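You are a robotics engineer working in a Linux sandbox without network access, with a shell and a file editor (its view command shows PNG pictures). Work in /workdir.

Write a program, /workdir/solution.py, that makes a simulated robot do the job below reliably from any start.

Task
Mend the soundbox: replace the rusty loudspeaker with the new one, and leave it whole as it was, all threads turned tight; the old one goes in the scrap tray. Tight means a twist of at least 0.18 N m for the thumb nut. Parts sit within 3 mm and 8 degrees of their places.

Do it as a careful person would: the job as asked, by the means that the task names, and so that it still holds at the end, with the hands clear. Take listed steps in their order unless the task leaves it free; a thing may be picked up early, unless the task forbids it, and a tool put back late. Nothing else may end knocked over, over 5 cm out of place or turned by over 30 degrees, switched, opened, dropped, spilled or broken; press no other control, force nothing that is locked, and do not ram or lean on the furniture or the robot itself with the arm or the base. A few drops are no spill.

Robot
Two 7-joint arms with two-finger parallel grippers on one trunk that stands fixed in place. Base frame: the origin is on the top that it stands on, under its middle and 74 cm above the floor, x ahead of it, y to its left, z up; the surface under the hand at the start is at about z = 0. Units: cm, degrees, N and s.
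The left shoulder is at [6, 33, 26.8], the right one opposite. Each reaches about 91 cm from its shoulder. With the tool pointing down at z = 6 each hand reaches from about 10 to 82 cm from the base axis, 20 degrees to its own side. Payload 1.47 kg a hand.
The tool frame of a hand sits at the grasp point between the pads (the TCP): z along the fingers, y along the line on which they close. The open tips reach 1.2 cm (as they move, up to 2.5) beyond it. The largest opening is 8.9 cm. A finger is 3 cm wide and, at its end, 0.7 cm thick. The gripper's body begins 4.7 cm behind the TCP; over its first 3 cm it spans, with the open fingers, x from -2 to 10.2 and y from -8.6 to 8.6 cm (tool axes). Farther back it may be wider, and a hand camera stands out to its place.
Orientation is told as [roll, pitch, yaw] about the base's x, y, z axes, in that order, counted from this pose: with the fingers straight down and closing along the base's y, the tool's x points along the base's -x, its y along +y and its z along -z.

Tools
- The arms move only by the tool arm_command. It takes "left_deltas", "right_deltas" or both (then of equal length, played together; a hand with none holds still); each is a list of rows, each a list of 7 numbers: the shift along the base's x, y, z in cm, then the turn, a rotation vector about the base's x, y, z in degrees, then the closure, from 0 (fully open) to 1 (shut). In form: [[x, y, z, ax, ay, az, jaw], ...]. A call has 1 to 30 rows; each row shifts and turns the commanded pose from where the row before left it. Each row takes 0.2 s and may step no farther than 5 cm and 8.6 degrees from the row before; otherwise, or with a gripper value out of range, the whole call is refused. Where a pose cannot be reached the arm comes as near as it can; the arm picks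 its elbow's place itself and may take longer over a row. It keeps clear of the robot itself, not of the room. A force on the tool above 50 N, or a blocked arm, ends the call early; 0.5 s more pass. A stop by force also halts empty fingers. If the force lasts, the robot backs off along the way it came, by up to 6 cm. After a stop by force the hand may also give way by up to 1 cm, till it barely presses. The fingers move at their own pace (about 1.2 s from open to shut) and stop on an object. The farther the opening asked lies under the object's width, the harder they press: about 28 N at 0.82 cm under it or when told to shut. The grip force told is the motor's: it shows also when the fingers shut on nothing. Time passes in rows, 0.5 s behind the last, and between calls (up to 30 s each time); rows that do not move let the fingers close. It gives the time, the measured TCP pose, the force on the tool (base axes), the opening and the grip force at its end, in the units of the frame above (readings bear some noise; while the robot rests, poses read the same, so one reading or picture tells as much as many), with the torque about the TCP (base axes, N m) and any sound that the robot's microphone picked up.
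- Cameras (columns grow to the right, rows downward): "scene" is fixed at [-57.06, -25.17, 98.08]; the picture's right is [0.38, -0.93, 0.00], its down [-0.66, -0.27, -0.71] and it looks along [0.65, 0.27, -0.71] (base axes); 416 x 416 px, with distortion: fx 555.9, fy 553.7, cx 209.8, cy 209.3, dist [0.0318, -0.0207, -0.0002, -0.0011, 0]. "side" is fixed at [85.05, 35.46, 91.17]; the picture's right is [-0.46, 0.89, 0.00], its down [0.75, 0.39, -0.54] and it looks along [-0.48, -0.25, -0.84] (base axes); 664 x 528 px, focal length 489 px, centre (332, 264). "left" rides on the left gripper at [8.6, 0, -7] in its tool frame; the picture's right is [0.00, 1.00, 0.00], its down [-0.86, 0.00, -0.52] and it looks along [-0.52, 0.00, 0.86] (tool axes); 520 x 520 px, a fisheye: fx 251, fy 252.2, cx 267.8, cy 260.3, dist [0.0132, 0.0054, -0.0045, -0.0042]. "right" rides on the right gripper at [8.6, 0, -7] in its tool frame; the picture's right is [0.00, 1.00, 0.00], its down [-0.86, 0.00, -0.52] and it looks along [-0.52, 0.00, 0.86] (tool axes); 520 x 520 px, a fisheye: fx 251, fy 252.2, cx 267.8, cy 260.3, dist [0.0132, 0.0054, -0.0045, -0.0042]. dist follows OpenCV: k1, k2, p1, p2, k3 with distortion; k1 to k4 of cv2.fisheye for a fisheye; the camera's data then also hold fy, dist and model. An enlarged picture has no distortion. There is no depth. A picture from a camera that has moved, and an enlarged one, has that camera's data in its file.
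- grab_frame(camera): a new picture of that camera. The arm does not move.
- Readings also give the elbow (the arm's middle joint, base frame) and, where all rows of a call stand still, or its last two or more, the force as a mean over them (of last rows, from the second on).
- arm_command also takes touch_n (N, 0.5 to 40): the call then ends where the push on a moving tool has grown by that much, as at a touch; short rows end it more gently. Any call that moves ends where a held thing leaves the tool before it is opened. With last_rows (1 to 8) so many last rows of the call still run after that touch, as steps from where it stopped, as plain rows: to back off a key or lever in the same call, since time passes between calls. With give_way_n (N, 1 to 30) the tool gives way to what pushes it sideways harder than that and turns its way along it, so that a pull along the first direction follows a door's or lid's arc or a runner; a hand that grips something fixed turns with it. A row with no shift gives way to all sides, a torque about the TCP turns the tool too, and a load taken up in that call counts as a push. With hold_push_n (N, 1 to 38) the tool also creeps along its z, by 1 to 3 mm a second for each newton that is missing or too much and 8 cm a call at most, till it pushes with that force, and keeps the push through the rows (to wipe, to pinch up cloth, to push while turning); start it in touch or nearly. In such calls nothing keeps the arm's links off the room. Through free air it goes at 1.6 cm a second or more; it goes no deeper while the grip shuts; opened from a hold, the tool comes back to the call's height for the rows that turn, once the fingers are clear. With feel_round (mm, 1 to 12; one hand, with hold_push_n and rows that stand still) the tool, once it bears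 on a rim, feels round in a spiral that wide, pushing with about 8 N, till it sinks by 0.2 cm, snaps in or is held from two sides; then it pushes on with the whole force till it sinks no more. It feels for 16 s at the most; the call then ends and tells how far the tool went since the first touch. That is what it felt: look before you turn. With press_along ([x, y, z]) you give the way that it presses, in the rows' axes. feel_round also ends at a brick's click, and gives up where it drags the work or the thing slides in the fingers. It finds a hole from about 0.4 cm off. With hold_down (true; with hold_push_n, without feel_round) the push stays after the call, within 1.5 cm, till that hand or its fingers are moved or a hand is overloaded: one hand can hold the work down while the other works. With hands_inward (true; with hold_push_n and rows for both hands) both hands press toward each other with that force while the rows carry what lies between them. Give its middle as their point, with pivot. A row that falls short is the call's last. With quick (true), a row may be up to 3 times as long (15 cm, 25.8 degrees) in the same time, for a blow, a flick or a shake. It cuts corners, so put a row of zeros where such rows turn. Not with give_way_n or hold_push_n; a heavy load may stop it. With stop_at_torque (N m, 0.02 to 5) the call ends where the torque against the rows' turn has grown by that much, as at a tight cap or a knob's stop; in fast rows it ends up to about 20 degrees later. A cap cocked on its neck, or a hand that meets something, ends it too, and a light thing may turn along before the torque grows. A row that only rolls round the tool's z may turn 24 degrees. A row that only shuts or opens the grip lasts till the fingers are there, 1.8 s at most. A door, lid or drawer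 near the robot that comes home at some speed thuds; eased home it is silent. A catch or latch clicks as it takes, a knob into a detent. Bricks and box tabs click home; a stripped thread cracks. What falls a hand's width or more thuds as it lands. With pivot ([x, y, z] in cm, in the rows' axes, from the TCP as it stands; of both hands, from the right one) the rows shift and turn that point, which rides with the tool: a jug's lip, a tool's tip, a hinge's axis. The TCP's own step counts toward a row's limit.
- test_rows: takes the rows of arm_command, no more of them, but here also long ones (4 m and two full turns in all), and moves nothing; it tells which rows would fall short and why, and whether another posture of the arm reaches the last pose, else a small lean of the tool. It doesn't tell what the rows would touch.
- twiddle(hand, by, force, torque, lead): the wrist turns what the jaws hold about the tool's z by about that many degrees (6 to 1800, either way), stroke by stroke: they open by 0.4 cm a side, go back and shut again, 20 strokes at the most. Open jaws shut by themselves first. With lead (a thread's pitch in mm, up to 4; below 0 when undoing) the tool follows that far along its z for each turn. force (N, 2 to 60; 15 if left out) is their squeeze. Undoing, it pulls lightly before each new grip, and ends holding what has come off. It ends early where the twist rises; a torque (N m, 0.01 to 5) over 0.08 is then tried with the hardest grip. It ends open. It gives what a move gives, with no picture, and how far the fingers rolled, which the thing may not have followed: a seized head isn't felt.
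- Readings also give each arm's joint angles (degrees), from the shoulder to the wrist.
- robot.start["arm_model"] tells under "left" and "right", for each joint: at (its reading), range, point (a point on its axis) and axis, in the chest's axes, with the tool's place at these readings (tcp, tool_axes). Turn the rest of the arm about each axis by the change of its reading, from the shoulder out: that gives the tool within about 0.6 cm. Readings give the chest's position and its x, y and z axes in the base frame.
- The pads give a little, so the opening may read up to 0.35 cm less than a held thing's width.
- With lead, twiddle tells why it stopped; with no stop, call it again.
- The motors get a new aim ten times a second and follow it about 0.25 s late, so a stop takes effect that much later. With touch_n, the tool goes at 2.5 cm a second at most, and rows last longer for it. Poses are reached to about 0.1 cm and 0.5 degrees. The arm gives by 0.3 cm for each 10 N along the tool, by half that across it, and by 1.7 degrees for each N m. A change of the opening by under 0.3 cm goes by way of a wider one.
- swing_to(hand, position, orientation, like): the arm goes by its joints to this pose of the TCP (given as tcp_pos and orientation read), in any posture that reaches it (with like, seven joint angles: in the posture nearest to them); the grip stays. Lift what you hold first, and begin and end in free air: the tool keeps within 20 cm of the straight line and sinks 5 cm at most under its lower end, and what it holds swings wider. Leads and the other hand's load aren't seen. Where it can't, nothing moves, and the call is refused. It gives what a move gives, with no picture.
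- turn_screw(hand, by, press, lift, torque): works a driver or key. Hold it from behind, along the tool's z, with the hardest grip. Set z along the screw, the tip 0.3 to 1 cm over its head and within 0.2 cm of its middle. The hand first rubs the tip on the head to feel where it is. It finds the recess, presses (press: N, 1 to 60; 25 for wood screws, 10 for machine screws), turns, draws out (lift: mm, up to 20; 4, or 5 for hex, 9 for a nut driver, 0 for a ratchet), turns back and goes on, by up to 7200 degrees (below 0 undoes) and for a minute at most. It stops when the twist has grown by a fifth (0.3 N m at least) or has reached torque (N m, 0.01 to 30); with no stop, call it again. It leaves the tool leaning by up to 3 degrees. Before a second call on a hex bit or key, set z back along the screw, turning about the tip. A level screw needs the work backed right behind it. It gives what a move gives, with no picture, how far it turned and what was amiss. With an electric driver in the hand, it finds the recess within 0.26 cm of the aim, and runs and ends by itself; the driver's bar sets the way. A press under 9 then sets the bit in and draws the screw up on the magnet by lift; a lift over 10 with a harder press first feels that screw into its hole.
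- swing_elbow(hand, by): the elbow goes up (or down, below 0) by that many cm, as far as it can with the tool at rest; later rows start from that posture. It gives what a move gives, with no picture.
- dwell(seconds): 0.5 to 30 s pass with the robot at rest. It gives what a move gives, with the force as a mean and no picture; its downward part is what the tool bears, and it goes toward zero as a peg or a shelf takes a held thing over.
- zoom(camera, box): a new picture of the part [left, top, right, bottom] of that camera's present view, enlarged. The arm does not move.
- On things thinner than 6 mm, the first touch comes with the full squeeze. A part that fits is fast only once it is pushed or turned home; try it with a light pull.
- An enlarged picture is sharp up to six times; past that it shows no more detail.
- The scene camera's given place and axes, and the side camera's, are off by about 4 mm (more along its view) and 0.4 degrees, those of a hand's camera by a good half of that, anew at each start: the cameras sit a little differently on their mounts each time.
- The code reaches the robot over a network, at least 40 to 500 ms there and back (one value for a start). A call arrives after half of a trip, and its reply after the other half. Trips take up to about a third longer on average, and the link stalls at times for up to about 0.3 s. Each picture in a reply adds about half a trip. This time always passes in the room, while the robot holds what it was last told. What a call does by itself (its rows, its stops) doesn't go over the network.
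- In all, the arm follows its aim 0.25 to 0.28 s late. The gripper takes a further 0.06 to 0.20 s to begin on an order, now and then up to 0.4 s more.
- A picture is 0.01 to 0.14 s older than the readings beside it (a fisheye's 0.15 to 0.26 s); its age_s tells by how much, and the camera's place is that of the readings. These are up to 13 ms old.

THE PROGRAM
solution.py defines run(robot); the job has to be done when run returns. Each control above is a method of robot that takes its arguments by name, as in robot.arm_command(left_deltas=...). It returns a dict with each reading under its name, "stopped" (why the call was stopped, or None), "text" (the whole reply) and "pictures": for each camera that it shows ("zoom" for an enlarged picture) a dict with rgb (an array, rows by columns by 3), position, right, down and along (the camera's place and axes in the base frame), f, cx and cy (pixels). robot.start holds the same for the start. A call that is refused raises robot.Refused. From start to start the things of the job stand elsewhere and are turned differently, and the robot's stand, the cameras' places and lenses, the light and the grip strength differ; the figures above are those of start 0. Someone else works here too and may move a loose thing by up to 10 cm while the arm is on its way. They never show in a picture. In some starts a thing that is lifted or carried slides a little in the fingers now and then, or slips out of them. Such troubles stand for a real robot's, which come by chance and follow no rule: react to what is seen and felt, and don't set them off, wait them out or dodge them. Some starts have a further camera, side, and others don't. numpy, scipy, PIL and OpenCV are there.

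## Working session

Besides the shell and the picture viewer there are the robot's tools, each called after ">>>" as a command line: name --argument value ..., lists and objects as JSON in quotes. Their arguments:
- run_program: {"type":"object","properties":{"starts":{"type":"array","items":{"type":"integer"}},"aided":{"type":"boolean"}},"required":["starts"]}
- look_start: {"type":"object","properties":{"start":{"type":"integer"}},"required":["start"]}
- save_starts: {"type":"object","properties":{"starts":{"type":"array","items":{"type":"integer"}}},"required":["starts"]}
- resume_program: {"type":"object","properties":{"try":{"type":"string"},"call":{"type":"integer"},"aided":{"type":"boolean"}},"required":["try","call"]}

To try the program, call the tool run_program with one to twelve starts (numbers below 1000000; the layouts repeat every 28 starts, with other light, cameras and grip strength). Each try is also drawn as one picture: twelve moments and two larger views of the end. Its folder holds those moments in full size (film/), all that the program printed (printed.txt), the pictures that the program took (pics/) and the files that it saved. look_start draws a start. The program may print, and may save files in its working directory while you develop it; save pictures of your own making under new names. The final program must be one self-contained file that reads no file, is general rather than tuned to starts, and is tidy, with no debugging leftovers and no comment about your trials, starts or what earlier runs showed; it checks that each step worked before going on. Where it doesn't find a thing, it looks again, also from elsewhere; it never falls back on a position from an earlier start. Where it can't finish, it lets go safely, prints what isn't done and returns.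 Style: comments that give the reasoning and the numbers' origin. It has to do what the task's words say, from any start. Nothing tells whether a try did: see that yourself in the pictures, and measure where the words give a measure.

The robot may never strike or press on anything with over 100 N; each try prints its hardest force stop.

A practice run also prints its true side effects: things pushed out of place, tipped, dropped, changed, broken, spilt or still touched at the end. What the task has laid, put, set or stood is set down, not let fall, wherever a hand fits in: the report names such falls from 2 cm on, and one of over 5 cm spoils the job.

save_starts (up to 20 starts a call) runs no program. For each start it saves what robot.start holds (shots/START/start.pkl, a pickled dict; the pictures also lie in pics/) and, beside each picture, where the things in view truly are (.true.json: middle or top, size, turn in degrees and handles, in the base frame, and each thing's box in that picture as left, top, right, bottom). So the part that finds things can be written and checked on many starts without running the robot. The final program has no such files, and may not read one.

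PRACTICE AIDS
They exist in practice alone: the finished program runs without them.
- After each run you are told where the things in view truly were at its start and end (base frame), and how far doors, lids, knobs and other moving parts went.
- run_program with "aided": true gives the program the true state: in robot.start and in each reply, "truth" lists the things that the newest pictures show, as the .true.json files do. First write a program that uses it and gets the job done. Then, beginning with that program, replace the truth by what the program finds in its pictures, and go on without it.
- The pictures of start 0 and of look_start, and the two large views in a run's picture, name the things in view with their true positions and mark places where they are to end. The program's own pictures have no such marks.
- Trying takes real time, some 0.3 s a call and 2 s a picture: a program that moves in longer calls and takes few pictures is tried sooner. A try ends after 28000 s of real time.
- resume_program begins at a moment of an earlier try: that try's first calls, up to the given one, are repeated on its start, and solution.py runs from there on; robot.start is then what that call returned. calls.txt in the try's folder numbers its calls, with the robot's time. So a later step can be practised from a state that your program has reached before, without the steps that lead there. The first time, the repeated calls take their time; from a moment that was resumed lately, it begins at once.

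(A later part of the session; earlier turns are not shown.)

```bash
cd /workdir && cat src/f_work.py
```

```text
# ---------------------------------------------------------------------------------------------------------------------
# The job
# ---------------------------------------------------------------------------------------------------------------------

PITCH = 0.8  # of the nuts' thread, in mm
# N m. 0.18 is asked for; jolts in the wrist can end a stroke up to 0.07 early, and the pads slip at about 0.5.
TIGHT, FIRM = 0.26, 0.35
THREAD_LENGTH = 0.45  # a nut drops freely down its stud till it is this far over its seat

# Places (x, y, turn) on the tray's floor of 19 x 12 that leave the speaker's 13.4 x 5 at least 1 cm of room.
IN_TRAY = [(0, 0, 0), (0, 0, 20), (0, 0, -20), (1.5, 1.5, 0), (1.5, -1.5, 0), (-1.5, 1.5, 0), (-1.5, -1.5, 0)]

# Where to aim next when a part lands on the studs' tips: again at the middle, then on ever wider rings around it.
AIMS = [(0, 0)] * 3 + [tuple(radius * heading(angle + turn)) for radius, turn in ((0.07, 0), (0.12, 45), (0.17, 0), (0.23, 45))
                       for angle in (0, 180, 90, 270)]


class Mender(Bench):
    """Takes the soundbox apart and builds it up again with one hand, looking before and after each step."""

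    def __init__(self, robot):
        super().__init__(robot)
        self.places = dict(self.built)
        self.places[self.new] = self.places[self.old]
        self.label = None
        self.failed_grips, self.failed_spots = [], []

    def steps(self):
        """What is to be done, in the order of the leaflet: (what it is for, how, with which part)."""
        return [("take off the", self.put_aside, part) for part in (*self.nuts, self.cover, self.strap)] + [
            ("scrap the", self.scrap, self.old)] + [
            ("fit the", self.build_in, part) for part in (self.new, self.strap, self.cover, *self.nuts)]

    # -----------------------------------------------------------------------------------------------------------------
    # Taking hold
    # -----------------------------------------------------------------------------------------------------------------

    def grips(self, part):
        """The hand poses that hold a part across its width, the handiest first."""
        middle = part.pose @ pose((0, 0, part.grip))
        if part in self.built:
            middle = pose(middle[:3, 3], yaw_of(self.panel.pose if part in self.nuts else middle))
            return sorted((middle, middle @ pose(yaw=180)), key=self.awkwardness)
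        options = []
        # Where something is in the way, the hand may shift along the pads, or lean about the line on which they close.
        for turn, shift, lean in product(range(0, 360, part.symmetry), (0, 0.6, -0.6), (0, 18, -18)):
            grip = middle @ pose(yaw=turn) @ nudge([shift, 0, -1.8, 0, lean, 0]) @ pose((0, 0, 1.8 + abs(lean) / 45))
            cost = self.awkwardness(grip) + 2 * abs(shift) + abs(lean) / 6 + max(0, tilt_of(grip) - 25) / 4
            cost += 8 * min(self.obstruction(grip, part.width + 1.8, part), 2)
            cost += 4 * sum(norm(six_of(inv(failed) @ grip) / [1, 1, 1, 20, 20, 50]) < 1 for failed in self.failed_grips)
            if part not in (self.old, *self.nuts):
                cost += self.seats(part, inv(grip) @ part.pose)[0][0]
            options.append((cost, grip))
        return [grip for _, grip in sorted(options, key=lambda option: option[0])[:12]]

    def seats(self, part, held):
        """The ways a held part can go on the panel, as (cost, place), the best first. As it was before is preferred."""
        options = []
        for turn in range(0, 360, part.symmetry):
            place = self.places[part] @ pose(yaw=turn)
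            hand = self.panel.pose @ place @ inv(held)
            # The panel is measured best with the camera over its middle line.
            askew = abs(wrap(yaw_of(hand) - yaw_of(self.panel.pose), 180)) / 20
            options.append((self.awkwardness(hand) + (askew if part in self.nuts else 1.2 * (turn > 0)), place))
        return sorted(options, key=lambda option: option[0])

    def approach(self, part):
        """Brings the open fingers down around a part, following it if it has been moved."""
        arm = self.arm
        for _ in range(4):
            if part in self.built:
                self.view_panel()
            _, grip = self.go([(grip @ pose((0, 0, 7 if part in self.built else 10)), grip) for grip in self.grips(part)])
            arm.spread(part.width + 1.8)
            offset = inv(part.pose) @ grip
            for height in (2.5, 0):
                expected = part.pose
                view = self.enlarged(part.corners(part.pose, 1.2))
                if not self.check(part, view):
                    arm.rise(self.travel_height() + 4)
                    self.find([self.panel] * (part in self.built) + [part], [arm])
                    break
                if norm(part.pose[:3, 3] - expected[:3, 3]) > 1.5:
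                    break
                if height and part in (self.old, self.new):
                    self.read_label(part, view)
                grip = part.pose @ offset if part not in self.nuts else pose(part.pose[:3, 3] - expected[:3, 3]) @ grip
                if part in self.built or tilt_of(grip) < 3:
                    grip = pose(grip[:3, 3], yaw_of(grip))
                if arm.move(grip @ pose((0, 0, height)), step=0.5 if height else 0.25, touch_n=5):
                    self.failed_grips.append(grip)
                    arm.move(arm.pose @ pose((0, 0, 4)), step=1)
                    break
            else:
                arm.settle(grip, 0.07)
                return
        raise Setback(f"the fingers could not get around the {part.name}")

    def read_label(self, speaker, view):
        """Nothing but the label on its magnet tells a speaker's ends apart; the new one is turned like the old one."""
        x, y = np.meshgrid(np.linspace(-1.2, 1.2, 48), np.linspace(-0.5, 0.5, 20))
        light = view.at(view.project(apply(speaker.pose, np.dstack([x, y, 0 * x + speaker.size[2]]))), view.tints)[..., 2]
        label = cv2.GaussianBlur(light, (0, 0), 0.8) - cv2.GaussianBlur(light, (0, 0), 3)
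        if speaker is self.old:
            self.label = label if self.label is None else self.label
        elif self.label is not None:
            alike = [cv2.matchTemplate(turned, self.label[2:-2, 2:-2], cv2.TM_CCOEFF_NORMED).max() for turned in (label, label[::-1, ::-1].copy())]
            log("   label", r2(alike))  #DBG
            self.places[speaker] = self.places[self.old] @ pose(yaw=180 * int(np.argmax(alike)))

    def take(self, part):
        """Picks up a part from wherever it is, and lifts it clear of the work."""
        if self.carried is part:
            return
        self.approach(part)
        arm, held = self.arm, inv(self.arm.pose) @ part.pose
        if part in self.nuts and part in self.built and not self.undo_nut():
            raise Setback("the thumb nut did not come off")
        arm.spread(0)
        if abs(arm.gap - part.width) > 0.4:
            arm.spread(part.width + 2.2)
            raise Setback(f"the fingers missed the {part.name}")
        held[1, 3] = 0
        self.carried, self.held = part, held
        self.built.pop(part, None)
        if arm.rise(self.travel_height(), touch_n=15):
            raise Setback(f"the {part.name} is stuck")
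        self.measure_hold()

    def measure_hold(self):
        """Makes sure that the part is still in the hand, and finds how it sits there. It can slide along the pads."""
        part, arm = self.carried, self.arm
        if arm.gap < part.width - 0.6:
            raise Setback(f"the {part.name} has slipped out of the fingers")
        expected = arm.pose @ self.held
        view = self.enlarged(part.corners(expected, 0.6))
        slides = [(0, 0, 0)] + [(x, z, 0) for x in (-0.8, -0.4, 0, 0.4, 0.8) for z in (0, -0.5) if x or z]
        slides += [(0, 0, pitch) for pitch in (-14, -7, 7, 14)] * (part not in self.nuts)
        guesses = [arm.pose @ nudge([x, 0, z, 0, pitch, 0]) @ self.held for x, z, pitch in slides]
        freedom = (0.5, 0.15, 0.4, 1, 5, 2)
        if part in self.nuts:
            guesses, freedom = [T @ pose(yaw=yaw) for T in guesses for yaw in (0, 15)], (0.4, 0.4, 0.15, 1.5, 1.5, 8)
        T, edges = best_fit(view, part, guesses, freedom, [(self.panel, self.panel.pose)])
        log_fit(self, view, part, T, edges, tag="held")  #DBG
        if edges < 0.45:
            raise Setback(f"the {part.name} can't be made out in the hand")
        if part in self.nuts and abs(T[2, 3] - expected[2, 3]) < 0.2 and tilt_of(expected) < 2:
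            T = at_known_height(view, part, T, expected[2, 3])
        self.held, part.pose = inv(view.hand) @ T, T
        log("   held", r2(six_of(self.held)))  #DBG

    def let_go(self):
        part, arm = self.carried, self.arm
        part.pose, self.carried = arm.pose @ self.held, None
        arm.spread(part.width + 1.6)

    def twiddle(self, by, **options):
        return self.arm.call("twiddle", hand=self.arm.name, by=by, lead=math.copysign(PITCH, by), **options)

    def undo_nut(self):
        # A call lasts for about three turns, and the thread has between six and seven.
        for _ in range(8):
            stopped = self.twiddle(-1800)
            if "come off" in stopped or "hold nothing" in stopped:
                break
        return "come off" in stopped

    def tighten_nut(self):
        """Runs the nut down, nips it up, and makes sure that it then stands against the torque instead of turning on."""
        nipped = False
        for _ in range(8):
            stopped = self.twiddle(1800, torque=TIGHT)
            if "hold nothing" in stopped:
                break
            if "rose to the torque" in stopped:
                if nipped and self.readings["fingers rolled"] < 30:
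                    return True
                self.twiddle(90, torque=FIRM)
                nipped = True
        return False

    # -----------------------------------------------------------------------------------------------------------------
    # Setting down
    # -----------------------------------------------------------------------------------------------------------------

    def set_down(self, targets):
        """Lowers the part in the hand at the first of the target poses that can be reached, till it rests, and lets go."""
        arm, part = self.arm, self.carried
        hands = [T @ inv(self.held) for T in targets]
        _, hand = self.go([(at_height(hand, self.travel_height()), hand) for hand in hands])
        target = hand @ self.held
        self.measure_hold()
        if part in self.nuts:
            target = pose(target[:3, 3], yaw_of(part.pose))
        hand = target @ inv(self.held)
        if not arm.move(at_height(hand, arm.pose[2, 3]), raised(hand, 0.7), step=0.5, touch_n=4):
            arm.move(raised(hand, -0.25), step=0.1, touch_n=2.5)
        if arm.pose[2, 3] > hand[2, 3] + 0.45:
            self.failed_spots.append(target[:2, 3])
            raise Setback(f"something is in the way under the {part.name}")
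        if arm.gap < part.width - 0.6:
            raise Setback(f"the {part.name} has slipped out of the fingers")
        self.let_go()
        arm.rise(hand[2, 3] + 10)
        if not self.check(part):
            self.find([part], [arm])

    def free_spots(self, part):
        """Poses on bare table for the part in the hand: with room for the hand, in easy reach, near the panel."""
        lying = [thing for thing in self.things if thing not in self.built and thing is not part]
        room = self.table.distances([thing for thing in lying if thing in (self.panel, self.tray, self.new, self.cover)])
        distance = norm(self.table.points[..., :2] - self.arm.shoulder, axis=2)
        cells = np.argwhere((room > 4) & (distance > 20) & (distance < 68))
        cells = cells[(cells % 2 == 0).all(1)]
        xy, rows, options = self.table.points[tuple(cells.T)][:, :2], np.linspace(-1, 1, 5)[:, None], []
        others = np.concatenate([apply(thing.pose, rows * [thing.size[0] / 2 - 1, 0, 0])[:, :2] for thing in lying]
                                + [[spot] for spot in self.failed_spots] + [[self.other_arm.pose[:2, 3]]])
        cost = np.maximum(10 - room[tuple(cells.T)], 0) / 2 + norm(xy - self.panel.pose[:2, 3], axis=1) / 15
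        cost += np.maximum(22 - norm(xy - self.other_arm.pose[:2, 3], axis=1), 0) / 4 + np.maximum(15 - norm(xy, axis=1), 0) / 2
        cost += np.maximum(8 - norm(xy[:, None] - others, axis=2).min(1), 0)
        for index in np.argsort(cost)[:150]:
            for roll in (-90, -60, -30, 0, 30, 60, 90):
                hand = self.arm.from_polar(*self.arm.polar(pose((*xy[index], 0)))[:2], part.grip, roll)
                T = pose((*xy[index], 0), yaw_of(hand @ self.held))
                line = apply(T, rows * [part.size[0] / 2 - 1, 0, 0])[:, :2]
                around = ndimage.map_coordinates(room, (line - self.table.points[0, 0, :2]).T, order=1).min()
                around = min(around, norm(line[:, None] - others, axis=2).min() - 3) - part.size[1] / 2
                if around > 1:
                    options.append((cost[index] + max(0, 3.5 - around) + self.awkwardness(hand), T))
        return [T for _, T in sorted(options, key=lambda option: option[0])[:120:10]]

    def put_aside(self, part):
        self.take(part)
        self.wide(self.arm.name)
        spots = self.free_spots(part)
        if not spots:
            self.change_viewpoint([self.arm], ~self.table.bare)
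            raise Setback(f"there is no room for the {part.name}")
        self.set_down(spots)

    def scrap(self, part):
        """Lays the old speaker in the tray. The tray is measured from beside it, where the speaker does not hide it."""
        self.take(part)
        for _ in range(3):
            targets = [self.tray.pose @ pose((x, y, 0.4), turn + skew) for turn in (0, 180) for x, y, skew in IN_TRAY]
            targets.sort(key=lambda T: self.awkwardness(T @ inv(self.held)) + norm(six_of(inv(self.tray.pose) @ T)[:2]) / 2
                         + abs(wrap(yaw_of(T) - yaw_of(self.tray.pose), 180)) / 20)
            hands = [T @ inv(self.held) for T in targets]
            self.go([(at_height(hand @ pose((x, 0, 0)), self.travel_height() + 1), hand) for hand in hands for x in (6, 0)])
            expected = self.tray.pose
            if not self.check(self.tray):
                self.find([self.tray], [self.arm])
            elif norm(self.tray.pose[:2, 3] - expected[:2, 3]) < 1.5:
                break
        self.set_down([self.tray.pose @ inv(expected) @ T for T in targets])
        if not self.is_scrapped():
            raise Setback(f"the {part.name} is not in the tray")

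    def is_scrapped(self):
        self.arm.rise(CLEAR + 10)
        if not self.check(self.tray):
            self.find([self.tray, self.old], [self.arm])
        return (abs(self.old.corners(inv(self.tray.pose) @ self.old.pose)[:4]) < (10, 6.5, 2)).all()

    # -----------------------------------------------------------------------------------------------------------------
    # Building in
    # -----------------------------------------------------------------------------------------------------------------

    def onto_studs(self, part):
        """Lowers the part in the hand over the studs and down to its seat; returns its place on the panel."""
        arm, tips = self.arm, STUD_TOP - part.plate - part.seat
        places = [place for _, place in self.seats(part, self.held)]
        hands = [self.panel.pose @ place @ inv(self.held) for place in places]
        _, chosen = self.go([(at_height(hand, self.travel_height()), hand) for hand in hands])
        place = next(place for place, hand in zip(places, hands) if hand is chosen)

        def hand(height, aim=(0, 0)):
            return self.panel.pose @ pose((*aim, height)) @ place @ inv(self.held)

        for aim in AIMS:
            self.measure_hold()
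            if part in self.nuts:
                place = pose(place[:3, 3], yaw_of(inv(self.panel.pose) @ part.pose))
            if not self.check(self.panel) or norm(hand(0)[:2, 3] - arm.pose[:2, 3]) > 3:
                self.view_panel(z=self.travel_height() + 2)
                raise Setback("the panel is not where it was")
            clear = at_height(hand(0, aim), max(arm.pose[2, 3], hand(tips + 0.8)[2, 3]))
            if not arm.move(clear, hand(tips + 0.25, aim), step=0.5, touch_n=5):
                arm.settle(hand(tips + 0.25, aim), 0.04)
                touched = arm.move(hand(tips - 0.6, aim), step=0.1, touch_n=3)
                log("   AIM", part.name, r2(aim), "off", r2(six_of(inv(hand(tips)) @ arm.pose)), touched)  #DBG
                if arm.pose[2, 3] < hand(tips - 0.35)[2, 3]:
                    break
            arm.rise(hand(tips + 1.2)[2, 3])
        else:
            raise Setback(f"the {part.name} does not go over the studs")

        rest = THREAD_LENGTH if part in self.nuts else 0
        for _ in range(5):
            # A stud that rubs in its hole may end a move early.
            if arm.pose[2, 3] > hand(rest + 0.8)[2, 3] and arm.move(hand(rest + 0.5, aim), step=0.4, touch_n=7):
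                continue
            arm.move(hand(rest - 0.25, aim), step=0.1, touch_n=4)
            log("   SEAT", part.name, r2(six_of(inv(hand(rest)) @ arm.pose)))  #DBG
            self.measure_hold()
            if arm.pose[2, 3] < hand(rest + 0.2)[2, 3]:
                return place
        raise Setback(f"the {part.name} does not go down to its seat")

    def build_in(self, part):
        if not (part in self.built and self.is_seated(part)):
            self.take(part)
            self.built[part] = self.onto_studs(part)
        if part in self.nuts:
            if self.carried is None:
                self.approach(part)
            self.carried = None
            tight = self.tighten_nut()
            self.arm.spread(part.width + 1.6)
            if not tight:
                raise Setback("the thumb nut did not come tight")
        elif self.carried:
            self.let_go()
        self.arm.rise(CLEAR + 4)
        if not self.is_seated(part):
            raise Setback(f"the {part.name} does not sit in its place")

    def is_seated(self, part):
        """Looks whether a part lies in its place on the panel, well within the 3 mm and 8 degrees allowed."""
        view = self.view_panel()
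        if not (self.check(part, view) or self.check(part)):
            return False
        error = inv(self.panel.pose @ self.built[part]) @ part.pose
        log("   SEATED", part.name, r2(six_of(error)))  #DBG
        return norm(error[:2, 3]) < 0.25 and abs(error[2, 3]) < 0.25 and tilt_of(error) < 4

    # -----------------------------------------------------------------------------------------------------------------
    # When something goes wrong
    # -----------------------------------------------------------------------------------------------------------------

    def recover(self):
        """Gets the hand clear of the work, and looks for the part that it held if that is gone."""
        part, arm = self.carried, self.arm
        if part is not None and arm.gap < part.width - 0.6:
            part.pose, self.carried = pose((*arm.pose[:2, 3], 0), yaw_of(part.pose)), None
            arm.rise(CLEAR + 8)
            arm.spread(8.85)
            self.find([part], [arm])
        arm.rise(self.travel_height())

    def withdraw(self):
        """Lays down what is still in the hand, and lifts the hand away from the work."""
        try:
            if self.carried is not None:
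                self.put_aside(self.carried)
        except (Setback, self.robot.Refused) as trouble:
            print(f"The hand could not be emptied: {trouble}.")
        self.arm.rise(30)


def run(robot):
    mender = Mender(robot)
    steps = [("find the", lambda _: mender.begin(), mender.panel), *mender.steps()]
    for index, (verb, action, part) in enumerate(steps):
        log("STEP", verb, part.name)  #DBG
        for attempt in range(8):
            try:
                if attempt:
                    mender.recover()
                action(part)
                break
            except (Setback, robot.Refused) as trouble:
                print(f"Trying to {verb} {part.name}: {trouble}.")
                log("SETBACK", trouble)  #DBG
        else:
            print("Not done: " + "; ".join(f"{verb} {part.name}" for verb, _, part in steps[index:]) + ".")
            break
    else:
        print("The soundbox is mended.")
    mender.withdraw()
```

```bash
cd /workdir && cat src/e_job.py
```

```text
# ---------------------------------------------------------------------------------------------------------------------
# Seeing
# ---------------------------------------------------------------------------------------------------------------------

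HIGH = 39.0  # a TCP height that clears the leaflet (26.5) with a part in the hand
CLEAR = STUD_TOP + 2.5  # the height at which fingertips and carried parts pass over the work
GOOD_EDGES = 0.62  # a thing in plain view shows over 0.7 of its edges, a wrong guess seldom over 0.5


class Bench:
    """The robot at its table: what is where, and how to look at it and get to it."""

    def __init__(self, robot):
        self.robot, self.readings = robot, dict(robot.start)
        self.arms = {name: Arm(robot, self.readings, name) for name in ("left", "right")}
        self.arm = self.arms["left"]
        self.panel, self.tray, self.cover, self.strap = make_panel(), make_tray(), make_cover(), make_strap()
        self.old, self.new = make_speaker("rusty loudspeaker", "rust"), make_speaker("new loudspeaker", "brass")
        self.nuts = [make_nut(), make_nut()]
        self.things = [self.panel, self.tray, self.cover, self.strap, self.old, self.new, *self.nuts]
        # The parts on the panel, each with its place in the panel's axes.
        self.built = {part: pose((0, 0, part.seat)) for part in (self.old, self.strap, self.cover)}
        self.built.update({nut: pose((x, 0, nut.seat)) for nut, x in zip(self.nuts, (STUD_X, -STUD_X))})
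        self.carried, self.held = None, None  # the part in the hand, and its pose in the hand's axes

        views = {name: View(picture) for name, picture in robot.start["pictures"].items()}
        self.table_colours = {name: view.table_colour for name, view in views.items()}
        # The room is open right behind the robot, where the cameras are, and where the hands start.
        free = [(-25, 45), (-25, -45), *(view.eye[:2] for view in views.values())]
        free += [arm.pose[:2, 3] + 7 * heading(angle) for arm in self.arms.values() for angle in range(0, 360, 45)]
        self.table = Table(free)
        for name, view in views.items():
            self.table.add(self.mounted(view, name))

    @property
    def other_arm(self):
        return self.arms["right" if self.arm.name == "left" else "left"]

    def mounted(self, view, camera):
        """Gives a hand camera's view its calibration and its fingers. The TCP's reading is truer than its told place."""
        if camera in self.arms:
            arm = self.arms[camera]
            view.hand = view.camera @ inv(CAMERA_MOUNT)
            view.hand[:3, 3] = arm.pose[:3, 3]
            view.camera, view.focal = view.hand @ arm.mount, view.focal * arm.focal_share
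            view.screens = [(hand_shape(arm.gap), view.hand)]
        return view

    def wide(self, camera):
        picture = self.robot.grab_frame(camera=camera)["pictures"][camera]
        view = self.mounted(View(picture, self.table_colours[camera]), camera)
        self.table.add(view)
        return view

    def enlarged(self, points, camera=None):
        """An enlarged picture that takes in the points, or None where most of them are out of that camera's field."""
        camera = camera or self.arm.name
        lens = View(self.robot.start["pictures"][camera], self.table_colours[camera])
        if camera in self.arms:
            lens.camera = self.arms[camera].pose @ self.arms[camera].mount
        if not lens.inside(lens.project(points.mean(0)), 25) or lens.inside(lens.project(points)).mean() < 0.5:
            return None
        # The enlargement is a flat picture that spans the box's corners; 45 degrees off the axis it grows too coarse.
        local = apply(inv(lens.camera), points)
        flat = local[:, :2] / np.maximum(local[:, 2:], 1)
        limit = max(1.0, abs(flat.mean(0)).max() + 0.4)
        flat = np.clip(flat, -limit, limit)
        middle, half = (flat.min(0) + flat.max(0)) / 2, max(np.ptp(flat, axis=0).max() / 2, 0.09)
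        corners = lens.project(apply(lens.camera, np.c_[rectangle(2 * half, 2 * half, *middle), np.ones(4)]), limit=1.4)
        size = lens.rgb.shape[1::-1]
        box = np.r_[np.clip(np.sort(corners, axis=0)[1], 0, size), np.clip(np.sort(corners, axis=0)[2], 0, size)]
        picture = self.robot.zoom(camera=camera, box=box.tolist())
        return self.mounted(View(picture["pictures"]["zoom"], self.table_colours[camera]), camera)

    def screens(self, thing, T):
        """What may hide a thing at the pose T: the part in the hand, and what is built on the panel."""
        screens = [(self.carried, self.arm.pose @ self.held)] if self.carried not in (None, thing) else []
        panel = T if thing is self.panel else self.panel.pose
        if panel is not None:
            screens += [(part, panel @ place) for part, place in self.built.items() if part is not thing]
            screens += [(self.panel, panel)] * (thing is not self.panel)
        return screens

    def note(self, thing, T):
        """Keeps a thing's new pose, with the same end first as before."""
        if thing.pose is not None:
            T = T @ pose(yaw=round((yaw_of(thing.pose) - yaw_of(T)) / thing.symmetry) * thing.symmetry)
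        thing.pose = T
        if thing is self.panel:
            for part, place in self.built.items():
                part.pose = T @ place

    def recognise(self, thing, view, guesses, freedom):
        """Fits a thing in a picture, and keeps its pose if edges and colours both bear it out."""
        screens = self.screens(thing, guesses[0])
        T, edges = best_fit(view, thing, guesses, freedom, screens)
        colours = colour_score(view, thing, T, self.screens(thing, T))
        log_fit(self, view, thing, T, edges, colours)  #DBG
        if edges < GOOD_EDGES or edges + colours < 1.3:
            return False
        rest = thing.seat if thing in self.built else 0
        if not thing.width or abs(T[2, 3] - rest) < 0.2 and tilt_of(T) < 3:
            T = at_known_height(view, thing, T, rest, screens)
        self.note(thing, T)
        return True

    def check(self, thing, view=None):
        """Looks whether a thing is about where it should be, and measures it there."""
        view = view or self.enlarged(thing.corners(thing.pose, 1.2))
        freedom = FLAT if thing in (self.panel, self.tray) else (0.6, 0.6, 0.2, 2, 2, 8) if thing in self.nuts else LOOSE
        shifts = [(0, 0), (0.6, 0), (-0.6, 0), (0, 0.6), (0, -0.6)]
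        guesses = [thing.pose @ pose((x, y, 0), yaw) for x, y in shifts for yaw in (0, 15)[:1 + (thing in self.nuts)]]
        return view is not None and self.recognise(thing, view, guesses, freedom)

    def spot(self, thing, view, camera):
        """Seeks a thing in a wide picture, and enlarges the likeliest places to make sure."""
        near, radius = ((35, 0), 62) if thing.pose is None else (thing.pose[:3, 3], 40)
        found = search(view, thing, near, radius)
        if self.panel.pose is not None and thing.width:
            # A part that has slipped may have come to lie on the work.
            top = max([self.panel.size[2]] + [part.seat + min(part.size[2], 4.5) for part in self.built if part.seat < thing.seat])
            found += search(view, thing, self.panel.pose[:3, 3], 10, top, 2)
        twins = [nut.pose for nut in self.nuts if thing in self.nuts and nut is not thing and nut.pose is not None]
        ranked = []
        for score, T in found:
            if all(norm(T[:2, 3] - twin[:2, 3]) > 2 for twin in twins):
                guesses = leanings(view, thing, T)[::3] if thing.width else [T]
                ranked.append((score + best_fit(view, thing, guesses, LOOSE if thing.width else FLAT, self.screens(thing, T))[1] / 2, T))
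        for _, T in sorted(ranked, key=lambda entry: -entry[0])[:2]:
            close = self.enlarged(thing.corners(T, 3), camera)
            if close is None:
                continue
            for _, T in search(close, thing, T[:3, 3], 3, T[2, 3], 1):
                turned = [T @ pose((x, 0, 0), yaw) for x in (0, 0.5, -0.5) for yaw in (0, 7, -7)]
                if thing.width and self.recognise(thing, close, leanings(close, thing, T) + turned, LOOSE):
                    return True
                if not thing.width and self.recognise(thing, close, turned, FLAT):
                    return True
        return False

    def find(self, things, arms):
        """Looks for things through every camera, and then from new viewpoints with the given arms."""
        missing, unseen = list(things), norm(self.table.points[..., :2] - (25, 0), axis=2) < 60
        cameras = sorted(self.table_colours, key=lambda name: (name != self.arm.name, name not in self.arms))
        for _ in range(7):
            for camera in cameras:
                view = self.wide(camera)
                missing = [thing for thing in missing if not self.spot(thing, view, camera)]
                if not missing:
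                    return
                if camera in self.arms:
                    unseen &= ~self.table.in_sight(view, 40)
            cameras = [self.change_viewpoint(arms, unseen).name]
        raise Setback(f"the {missing[0].name} is nowhere to be seen")

    def change_viewpoint(self, arms, unseen):
        """Takes one of the hands to the safe pose that shows most of what is unseen; returns its arm."""
        lens, options = View(self.robot.start["pictures"]["left"], np.zeros(3)), []
        cells = self.table.points[unseen & ndimage.binary_fill_holes(ndimage.binary_dilation(self.table.bare, iterations=8))][::7]
        for arm, bearing, distance, roll in product(arms, range(-90, 91, 18), (26, 36, 48), (-110, -55, 0, 55, 110)):
            goal = arm.from_polar(bearing, distance, HIGH, roll)
            if arm.clearance(goal, self.table) > 1:
                lens.camera = goal @ CAMERA_MOUNT
                steep = norm(cells[:, :2] - lens.eye[:2], axis=1) < 0.8 * lens.eye[2]
                options.append(((steep & (lens.project(cells)[:, 1] < 340) & lens.sees(cells)).sum(), arm, goal))
        for arm in arms:
            arm.rise(HIGH)
        for _, arm, goal in sorted(options, key=lambda option: -option[0])[:25]:
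            if arm.can([goal]):
                arm.move(goal)
                return arm
        raise Setback("there is no safe place to look from")

    # -----------------------------------------------------------------------------------------------------------------
    # Getting about
    # -----------------------------------------------------------------------------------------------------------------

    def awkwardness(self, T, arm=None):
        """0 for an easy hand pose; it grows with the roll, near the ends of the reach and near walls."""
        arm = arm or self.arm
        _, distance, roll = arm.polar(T)
        cost = (roll / 130) ** 4 + max(0, 24 - distance) / 4 + max(0, distance - 62) / 6
        return cost + max(0, -arm.clearance(raised(T, 8), self.table)) / 2

    def obstruction(self, hand, gap, part):
        """How deep the hand, at a pose and an opening, would be in the table or in things other than a part."""
        points = apply(hand, hand_underside(gap))
        others = [thing for thing in self.things if thing is not part and norm(thing.pose[:2, 3] - hand[:2, 3]) < 25]
        return max([0.1 - points[:, 2].min(), 0] + [thing.depth(apply(inv(thing.pose), points)) for thing in others])

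    def make_way(self, sites):
        """Parks the idle arm high, clear of the walls, and far from the lines along which the other one reaches."""
        idle, options = self.other_arm, []
        reach = np.concatenate([np.linspace(self.arm.shoulder, site[:2], 12) for site in sites])
        for bearing, distance, roll in product(range(-90, 91, 10), (23, 28, 34, 42), (-100, -50, 0, 50, 100)):
            goal = idle.from_polar(bearing, distance, HIGH + 9, roll)
            if idle.clearance(goal, self.table) > 1:
                room = min(norm(reach - point[:2], axis=1).min() for point in (goal[:, 3], (goal @ CAMERA_MOUNT)[:, 3]))
                options.append((min(room, 34) - 0.05 * norm(goal[:2, 3] - idle.pose[:2, 3]) - 0.005 * abs(roll - idle.roll), goal))
        for _, goal in sorted(options, key=lambda option: -option[0])[:20]:
            if idle.can([goal]):
                idle.move(goal)
                return

    def travel_height(self):
        lowest = self.carried.corners(self.held)[:, 2].min() if self.carried else 0
        return CLEAR + max(2.5, -lowest)

    def go(self, options):
        """Goes over the work to the first of some (hover, goal) poses that the arm can reach; returns that pair."""
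        arm = self.arm
        for second_round in (False, True):
            for (hover, goal), bulge in product(options, (0, 7)):
                near = norm(hover[:2, 3] - arm.pose[:2, 3]) < 1.5
                z = max(hover[2, 3], arm.pose[2, 3] if near or arm.pose[2, 3] > 26 else self.travel_height())
                arm.rise(z)
                way = [at_height(hover, z), hover]
                if arm.can([*way, goal], bulge):
                    arm.move(*way, bulge=bulge)
                    return hover, goal
            if not second_round:
                self.make_way([arm.pose[:, 3], self.panel.pose[:, 3], options[0][1][:, 3]])
        raise Setback("the place is out of reach")

    def begin(self):
        """Finds the work, chooses the arm for it, and calibrates that arm's camera."""
        for arm in self.arms.values():
            arm.rise(HIGH)
            # The wrists start near the end of their roll, where the elbow would swing out to make up for it.
            bearing, distance, _ = arm.polar(arm.pose)
            arm.straighten(arm.from_polar(bearing, distance - 3, arm.pose[2, 3], np.clip(arm.roll, -120, 120)))
        self.find([self.panel, self.new, self.tray], list(self.arms.values()))
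        sites = [thing.pose[:, 3] for thing in (*self.nuts, self.new, self.tray)]

        def unfitness(arm):
            distances = np.array([norm(site[:2] - arm.shoulder) for site in sites])
            return (np.maximum(20 - distances, 0) * 4 + np.maximum(distances - 55, 0)).sum() + distances.mean() / 10

        self.arm = min(self.arms.values(), key=unfitness)
        self.make_way(sites)
        for _ in range(3):
            if self.calibrate():
                return
        raise Setback("the hand camera could not be calibrated")

    def view_panel(self, roll=None, shift=0.0, z=19.0):
        """Brings the camera over the panel, from where all its outline shows, and measures it; returns the picture."""
        for _ in range(3):
            middle = pose([*self.panel.pose[:2, 3], z], yaw_of(self.panel.pose))
            if roll is None:
                poses = sorted((middle, middle @ pose(yaw=180)), key=self.awkwardness)
            else:
                poses = [self.arm.from_polar(*self.arm.polar(middle)[:2], z, share * roll) for share in (1, 0.5, 0)]
            self.go([(T @ pose((x, y, 0)),) * 2 for T in poses for x, y in ((4, shift), (0, 0))])
            view = self.enlarged(self.panel.corners(self.panel.pose, 0.5))
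            if self.check(self.panel, view):
                return view
            self.find([self.panel], [self.arm])
        raise Setback("the panel could not be measured")

    def calibrate(self):
        """The camera sits some mm off its told place. Its true mount is the one with which all views of the box agree."""
        arm, seen = self.arm, []
        sense = 1 if arm.roll > 0 else -1
        for roll, shift, z in ((85, 0, 29), (85, 0, 16), (30, 4, 16), (-30, -4, 16), (-85, 0, 19)):
            view = self.view_panel(sense * roll, shift, z)
            # Each view is first fitted freely on its own, to find out which edge is which.
            for thing in (self.panel, self.cover):
                screens = self.screens(thing, thing.pose)
                T, _ = fit([view], thing, thing.pose, (0.5, 0.5, 0.5, 0.5, 0.5, 2), screens, (10, 6, 4, 3, 2))
                seen.append((thing, Edges(view, thing, T, screens, 8).match(2), view.focal / arm.focal_share))

        def misfit(x):
            panel = self.panel.pose @ pose((x[7], x[8], 0), x[9])
            poses = {self.panel: panel, self.cover: panel @ pose((x[10], x[11], self.cover.seat), x[12])}
            errors = [x[:7] / [0.3, 0.3, 0.5, 0.3, 0.3, 0.3, 0.005]]
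            for thing, edges, focal in seen:
                edges.view.focal = focal * (1 + x[6])
                errors.append(edges.misfit(poses[thing], edges.view.hand @ CAMERA_MOUNT @ nudge(x[:6])) * edges.trust ** 0.5)
            return np.concatenate(errors)

        result = least_squares(misfit, np.zeros(13), loss="soft_l1", x_scale=[1] * 6 + [0.01] + [1] * 6, max_nfev=30)
        log("calibration", r2(result.x[:6]), round(result.x[6], 4), r2(result.x[7:]), np.percentile(abs(result.fun), 85).round(2))  #DBG
        # The views disagree if the box was moved in between.
        if np.percentile(abs(result.fun), 85) > 1.5:
            return False
        arm.mount, arm.focal_share = CAMERA_MOUNT @ nudge(result.x[:6]), 1 + result.x[6]
        self.note(self.panel, self.panel.pose @ pose((*result.x[7:9], 0), result.x[9]))
        return True
```

```bash
cd /workdir && cat src/d_arm.py src/c_things.py
```

```text
# ---------------------------------------------------------------------------------------------------------------------
# The table and the arms
# ---------------------------------------------------------------------------------------------------------------------


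class Setback(Exception):
    """A step did not work out; it may be tried again after a new look."""


class Table:
    """A map, in cells of 1 cm, of where bare table was seen. The room is tight, so it also stands in for the walls."""

    def __init__(self, free_points):
        x, y = np.meshgrid(np.arange(-30.0, 100), np.arange(-90.0, 90), indexing="ij")
        self.points = np.dstack([x, y, 0 * x])
        self.bare = np.zeros(x.shape, bool)
        self.free_points = np.array(free_points)
        self.bounds = ConvexHull(self.free_points).equations

    def in_sight(self, view, slant):
        steep = norm(self.points[..., :2] - view.eye[:2], axis=2) < view.eye[2] * math.tan(math.radians(slant))
        return steep & view.sees(self.points.reshape(-1, 3)).reshape(steep.shape)

    def add(self, view):
        bare = self.in_sight(view, 65) & view.shows("table", self.points)
        self.bare |= ndimage.binary_opening(ndimage.binary_closing(bare), np.ones((5, 5)))
        # Walls are flat, so none stands between two places that are free.
        self.bounds = ConvexHull(np.r_[self.points[self.bare][:, :2], self.free_points]).equations

    def room(self, xy):
        """How far a point is from the nearest place where a wall could be."""
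        return -(self.bounds[:, :2] @ xy[:2] + self.bounds[:, 2]).max()

    def distances(self, things):
        """For each cell, how far it is from all that isn't known to be bare table."""
        bare = self.bare.copy()
        for thing in things:
            local = apply(inv(thing.pose), self.points)
            bare &= (abs(local[..., :2]) > thing.size[:2] / 2 + 0.5).any(-1)
        return ndimage.distance_transform_edt(bare)


class Arm:
    """One arm. Its hand's turn about the vertical is planned as a roll: 0 with the camera away from the shoulder."""

    def __init__(self, robot, readings, name):
        self.robot, self.readings, self.name = robot, readings, name
        self.side = 1 if name == "left" else -1
        self.shoulder = np.array(robot.start["arm_model"][name]["point"][0][:2])
        self.closure = 0.0
        self.mount, self.focal_share = CAMERA_MOUNT, 1.0

    def call(self, control, **arguments):
        """Calls a control that moves this arm; returns why it stopped, or an empty text."""
        reply = getattr(self.robot, control)(**arguments)
        self.readings.update(reply)
        log_call(self, control, arguments, reply)  #DBG
        return reply["stopped"] or ""

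    @property
    def gap(self):
        return self.readings[self.name + "_finger_gap"]

    @property
    def pose(self):
        T = pose(self.readings[self.name + "_tcp_pos"])
        T[:3, :3] = Rotation.from_euler("xyz", self.readings[self.name + "_orientation"], degrees=True).as_matrix()
        return T

    def polar(self, T):
        """A hand pose's bearing and distance from the shoulder, and its roll."""
        dx, dy = T[:2, 3] - self.shoulder
        bearing = math.degrees(math.atan2(dy, dx))
        return bearing, math.hypot(dx, dy), wrap(yaw_of(T) - bearing + 180)

    def from_polar(self, bearing, distance, z, roll):
        return pose([*(self.shoulder + distance * heading(bearing)), z], roll + bearing - 180)

    @property
    def roll(self):
        """The present roll; the last joint tells which way round it is counted."""
        joint = self.side * self.readings[self.name + "_joint angles"][6]
        return joint + wrap(self.polar(self.pose)[2] - joint)

    def elbow(self, T):
        """Where the raised elbow is in plan, from the arm model's links (29.8 and 35.1, the wrist 7.6 in and 24.7 up)."""
        bearing, distance, _ = self.polar(T)
        out, up = distance - 7.6, T[2, 3] + 24.7 - 26.8
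        span = math.hypot(out, up)
        opening = math.acos(np.clip((29.8 ** 2 + span ** 2 - 35.1 ** 2) / (2 * 29.8 * span), -1, 1))
        return self.shoulder + 29.8 * math.cos(math.atan2(up, out) + opening) * heading(bearing)

    def clearance(self, T, table):
        """The room left to the walls. The hand is about 9.5 in radius, its camera 4, the elbow 12."""
        return min(table.room(T[:, 3]) - 9.5, table.room((T @ CAMERA_MOUNT)[:, 3]) - 4, table.room(self.elbow(T)) - 12)

    def rows(self, goals, step, bulge=0.0):
        """Rows through the goals along straight lines (the first bowed outward by bulge), never past the roll's end."""
        start, roll, poses = self.pose, self.roll, [self.pose]
        for goal in goals:
            goal_roll = self.polar(goal)[2]
            leans = [six_of(T @ pose(yaw=-yaw_of(T)))[3:] for T in (start, goal)]

            def between(share):
                T = pose(start[:3, 3] + share * (goal[:3, 3] - start[:3, 3]))
                T[:2, 3] += bulge * math.sin(math.pi * share) * heading(self.polar(T)[0])
                turned = pose(yaw=roll + share * (goal_roll - roll) + self.polar(T)[0] - 180)
                return nudge([*T[:3, 3], *(leans[0] + share * (leans[1] - leans[0]))]) @ turned

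            shares = np.linspace(0, 1, 25)
            steps = differences([between(share) for share in shares])
            effort = np.maximum(norm(steps[:, :3], axis=1) / step, norm(steps[:, 3:], axis=1) / 7.5) + 1e-6
            effort = np.r_[0, np.cumsum(effort)]
            marks = np.linspace(0, effort[-1], math.ceil(effort[-1]) + 1)[1:]
            poses += [between(share) for share in np.interp(marks, effort, shares)]
            start, roll, bulge = goal, goal_roll, 0.0
        return differences(poses)

    def can(self, goals, bulge=0.0):
        rows = self.rows(goals, 4, bulge)
        batch = math.ceil(len(rows) / 30)
        merged = [[*part[:, :3].sum(0), *total_turn(part[:, 3:]), self.closure]
                  for part in np.split(rows, range(batch, len(rows), batch))]
        reply = self.robot.test_rows(**{self.name + "_deltas": np.array(merged).tolist()})
        log_test(self, goals, reply)  #DBG
        return "every row is in reach" in reply["text"]

    def play(self, rows, **options):
        """Runs rows. Returns whether the touch asked for ended them; any other stop is a setback."""
        rows = np.c_[rows, np.full(len(rows), self.closure)]
        for first in range(0, len(rows), 30):
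            stopped = self.call("arm_command", **{self.name + "_deltas": rows[first:first + 30].tolist()}, **options)
            if "as much as was asked" in stopped:
                return True
            if stopped:
                raise Setback(f"the {self.name} arm was stopped: {stopped}")
        return False

    def move(self, *goals, step=3.0, bulge=0.0, **options):
        # A still row at the end lets the arm come to rest before a picture is taken.
        touched = self.play(np.r_[self.rows(goals, step, bulge), np.zeros((1, 6))], **options)
        if not touched and norm(self.pose[:3, 3] - goals[-1][:3, 3]) > 1.0:
            raise Setback(f"the {self.name} arm fell short of its aim")
        return touched

    def rise(self, z, **options):
        """Goes straight up to a height, if it is lower."""
        by = z - self.pose[2, 3]
        count = math.ceil(by / 2.5)
        return by > 0.3 and self.play([[0, 0, by / count, 0, 0, 0]] * count, **options)

    def settle(self, goal, within):
        """The joints move in jumps of up to 1 mm at the hand, so small corrections are repeated till one lands well."""
        self.move(goal, step=0.5)
        for _ in range(8):
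            error = differences([self.pose, goal])[0]
            if norm(error[:2]) + abs(math.radians(error[5])) * STUD_X / 2 < within:
                return
            self.play([error * 0.7])

    def spread(self, gap):
        """Opens the fingers to a gap; 0 grips with the full force."""
        self.closure = float(np.clip(1 - gap / 8.85, 0, 1))
        self.play(np.zeros((1, 6)))

    def straighten(self, goal):
        """Swings to a pose close by, into the posture with the elbow up over the shoulder."""
        bearing, _, roll = self.polar(goal)
        stopped = self.call("swing_to", hand=self.name, position=goal[:3, 3].tolist(),
                            orientation=[0.0, 0.0, wrap(yaw_of(goal))],
                            like=[-self.side * bearing, -35, 0, 130, 0, 85, self.side * roll])
        if stopped:
            raise Setback(f"the {self.name} arm was stopped: {stopped}")


def differences(poses):
    """The shifts and turns, in the base's axes, from each pose to the next."""
    poses = np.array(poses)
    turns = Rotation.from_matrix(poses[1:, :3, :3] @ poses[:-1, :3, :3].transpose(0, 2, 1))
    return np.c_[np.diff(poses[:, :3, 3], axis=0), turns.as_rotvec(degrees=True)]


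def total_turn(turns):
    total = np.eye(4)
    for turn in turns:
        total = nudge([0, 0, 0, *turn]) @ total
    return six_of(total)[3:]


def raised(T, by):
    return pose((0, 0, by)) @ T


def at_height(T, z):
    return raised(T, z - T[2, 3])

# ---------------------------------------------------------------------------------------------------------------------
# The things of the job. Their sizes were measured in enlarged pictures and between the fingers.
# ---------------------------------------------------------------------------------------------------------------------

STUD_X = 5.9  # the two studs stand this far from the panel's middle
STUD_TOP = 9.0
HOLE = 0.6  # square holes, on studs of 0.4: 1 mm of play each way

# How far a first guess may be off (x, y, z, then turns about them), for a thing that lies flat and for one that may not.
FLAT = (1, 1, 0.4, 0.4, 0.4, 6)
LEVEL = (0.3, 0.3, 0, 0, 0, 1)
LOOSE = (1, 1, 0.8, 8, 6, 6)


class Thing(Shape):
    """A shape with its colours, the way to hold it, and its pose as last seen."""

    def __init__(self, name, size, seat=0.0, width=0.0, grip=0.0, plate=0.0, symmetry=180):
        super().__init__()
        self.name = name
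        self.size = np.array(size)
        self.seat = seat  # the height of its underside when it is built in
        self.width = width  # between the pads
        self.grip = grip  # the height of the TCP over its underside
        self.plate = plate  # the height over its underside at which the studs enter it
        self.symmetry = symmetry
        self.spots = []
        self.pose = None

    def paint(self, colours, z, *places):
        """Notes the colours to be seen at some places, and at their mirror images in both axes."""
        mirrored = {(x * i, y * j) for x, y in places for i in (1, -1) for j in (1, -1)}
        self.spots.append((colours, z, np.array(sorted(mirrored), float)))
        return self

    def holes(self, z):
        for x in (STUD_X, -STUD_X):
            self.mark(rectangle(HOLE, HOLE, x), z, weight=3)
        return self

    def corners(self, T, margin=0.0):
        outline = rectangle(*(self.size[:2] + 2 * margin))
        return apply(T, np.r_[np.c_[outline, np.zeros(4)], np.c_[outline, np.full(4, self.size[2])]])


def make_panel():
    panel = Thing("panel", (23, 13, 2.8))
    panel.solid(rectangle(23, 13), 0, 0.4, top=0.4).solid(rectangle(21, 11), 0.4, 2.8, sides=1, foot=1, shades=(REDDER, LIGHTER, DARKER))
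    for x in (STUD_X, -STUD_X):
        panel.solid(oval(0.6, x=x, corners=6), 2.8, STUD_TOP, top=0)
    panel.paint("brown", 2.8, (9.3, 4.3), (5, 4.5), (0, 4.5), (9.3, 0)).paint("brown black rust brass", 2.8, (4, 1))
    return panel.paint("table", 0, (14, 0), (13.5, 6), (8, 9), (0, 9))


def make_speaker(name, colour):
    speaker = Thing(name, (13.4, 5, 3.1), seat=2.8, width=3.6, grip=4.3)
    speaker.solid(rectangle(13.4, 5), 0, 0.3).holes(0.3).mark(oval(9, 4.4), 0.63, 0.3, DARKER)
    speaker.solid(oval(3.6), 1.9, 2.8, top=0).solid(oval(3.22), 2.8, 3.1)
    speaker.paint(colour, 0.9, (5.5, 1.3), (4, 1.9)).paint(colour, 3.7, (0.6, 0.6))
    return speaker.paint("black", 1.5, (3, 0.9)).paint("table tan red brown", 0.5, (8.5, 0), (5.5, 4.2))


def make_strap():
    strap = Thing("clamp strap", (13.4, 1.8, 1.1), seat=5.9, width=1.78, grip=2.8)
    strap.solid(rectangle(13.4, 1.8), 0, 0.3).holes(0.3).solid(rectangle(3.83, 1.78), 0.3, 1.1, foot=1)
    strap.paint("red", 1.1, (1.3, 0.3)).paint("steel glare", 0.3, (3.3, 0.3), (4.8, 0.3))
    return strap.paint("table brown black tan", 0, (0, 2.6), (4, 2))


def make_cover():
    cover = Thing("rear cover", (14.6, 5.9, 5.85), seat=2.8, width=1.62, grip=7.25, plate=4.2)
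    cover.solid(rectangle(14.6, 5.9), 0, 4.48, sides=1, foot=1).holes(4.48)
    cover.solid(rectangle(3.6, 1.62), 4.48, 5.85, top=0)
    for x in (2.5, 3, 3.5, 4):
        cover.mark(rectangle(0.13, 4.4, x), 4.48, 0.3, LIGHTER).mark(rectangle(0.13, 4.4, -x), 4.48, 0.3, LIGHTER)
    cover.paint("black", 4.48, (6.3, 2), (1, 2)).paint("black", 0, (6.3, 2), (0, 2))
    return cover.paint("table brown tan red", 2.2, (10.5, 0), (5, 6.2))


def make_nut():
    nut = Thing("thumb nut", (2.6, 2.6, 1.45), seat=7.3, width=2.6, grip=2.75, symmetry=30)
    # Its chamfer makes a second edge 0.5 mm inside the outline, but only at the outline does the colour change.
    nut.solid(oval(2.62, corners=12), 0.5, 1.41, foot=1, shades=(YELLOWER, ANY, YELLOWER)).mark(oval(0.58, corners=12), 1.45, 0.3)
    return nut.paint("brass glare", 1.45, (0.55, 0.55)).paint("table brown black tan red", 0.7, (2.8, 0), (2, 2), (0, 2.8))


def make_tray():
    tray = Thing("scrap tray", (20, 13, 3))
    tray.solid(rectangle(19, 12), 0, 0.4, top=0)
    for side in (1, -1):
        tray.edge([8.5 * side, -6.5 * side, 3], [-8.5 * side, -6.5 * side, 3], 1, [0, 0, 1], [0, 0, 0])
        tray.edge([10 * side, -5 * side, 3], [10 * side, 5 * side, 3], 1, [0, 0, 1], [0, 0, 0])
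        tray.solid(rectangle(19.4, 0.3, y=6.15 * side), 0, 2.8, top=0).solid(rectangle(0.3, 12.4, 9.65 * side), 0, 2.8, top=0)
    tray.paint("red", 1.5, (8.7, 5.2), (4, 5.2), (0, 5.2), (8.7, 0))
    return tray.paint("table", 1.5, (12, 0), (12, 5), (7, 8.5), (0, 8.5))


def search(view, thing, near, radius, height=0.0, count=4):
    """The level poses within radius of a point at which the picture best shows a thing's colours, with their scores."""
    cell = 0.5 if thing.size[1] < 10 else 1.0
    border = int(16 / cell)
    axis = np.arange(-int(radius / cell) - border, int(radius / cell) + border + 1) * cell
    x, y = np.meshgrid(near[0] + axis, near[1] + axis, indexing="ij")
    layers = []
    for colours, z, places in thing.spots:
        points = np.c_[x.ravel(), y.ravel(), np.full(x.size, z + height)]
        # What is out of sight speaks neither for nor against.
        layer = np.where(view.sees(points), view.shows(colours, points), 0.35).astype(np.float32)
        layers.append((cv2.GaussianBlur(layer.reshape(x.shape), (0, 0), 0.35 / cell), places))
    yaws, inner = np.arange(0, thing.symmetry, 7.5 if thing.symmetry > 30 else 30), len(axis) - 2 * border
    scores = np.ones((len(yaws), inner, inner), np.float32)
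    for score, yaw in zip(scores, yaws):
        for layer, places in layers:
            shifts = np.round(places @ pose(yaw=yaw)[:2, :2].T / cell).astype(int) + border
            score *= 0.15 + 0.85 * sum(layer[i:i + inner, j:j + inner] for i, j in shifts) / len(shifts)
    found = []
    for _ in range(count):
        k, i, j = np.unravel_index(scores.argmax(), scores.shape)
        score = float(scores[k, i, j]) ** (1 / len(layers))
        found.append((score, pose((x[i + border, j + border], y[i + border, j + border], height), yaws[k])))
        around = int(3 / cell)
        scores[:, max(i - around, 0):i + around + 1, max(j - around, 0):j + around + 1] = 0
    return [(score, T) for score, T in found if score > 0.55]


def colour_score(view, thing, T, screens=()):
    """How well the picture shows a thing's colours at a pose, as far as they are in sight; on the scale of search."""
    shares = []
    for colours, z, places in thing.spots:
        points = apply(T, np.c_[places, np.full(len(places), z)])
        shown = view.shows(colours, points)[view.sees(points, screens)]
        shares.append(0.15 + 0.85 * (shown.sum() + 0.3) / (len(shown) + 0.5))
    return float(np.prod(shares) ** (1 / len(shares)))


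def at_known_height(view, thing, T, z, screens=()):
    """One picture tells distance worst of all; this slides a fit along the line of sight to a level pose at a height."""
    ray = view.eye - apply(T, [0, 0, thing.size[2] / 2])
    level = pose(T[:3, 3] + ray * (z - T[2, 3]) / ray[2], yaw_of(T))
    return fit([view], thing, level, LEVEL, screens, (3, 2))[0]


def best_fit(view, thing, guesses, freedom, screens=()):
    """Fits a thing from several guesses; returns the best pose and the share of its edges that the picture shows."""
    reach = float(np.clip(0.6 * view.scale(guesses[0][:3, 3]), 5, 16))
    rough = [fit([view], thing, T, freedom, screens, (reach, reach * 0.7, reach * 0.4, 3), 7) for T in guesses]
    rough.sort(key=lambda result: -result[1])
    return max((fit([view], thing, T, freedom, screens, (4, 3, 2)) for T, _ in rough[:2]), key=lambda result: result[1])


def leanings(view, thing, T):
    """A level pose, and the same one propped up at a side or an end, in the same place in the picture."""
    poses, middle = [], T[:3, 3] + [0, 0, 1.2]
    for roll, pitch in product((0, 11, -11, 22, -22), (0, 10, -10)):
        leaning = T @ nudge([0, 0, 0, roll, pitch, 0])
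        rise = T[2, 3] - thing.corners(leaning)[:, 2].min()
        ray = view.eye - middle
        leaning[:3, 3] += ray / ray[2] * (rise - 0.6) + [0, 0, 0.6]
        poses.append(leaning)
    return poses
```

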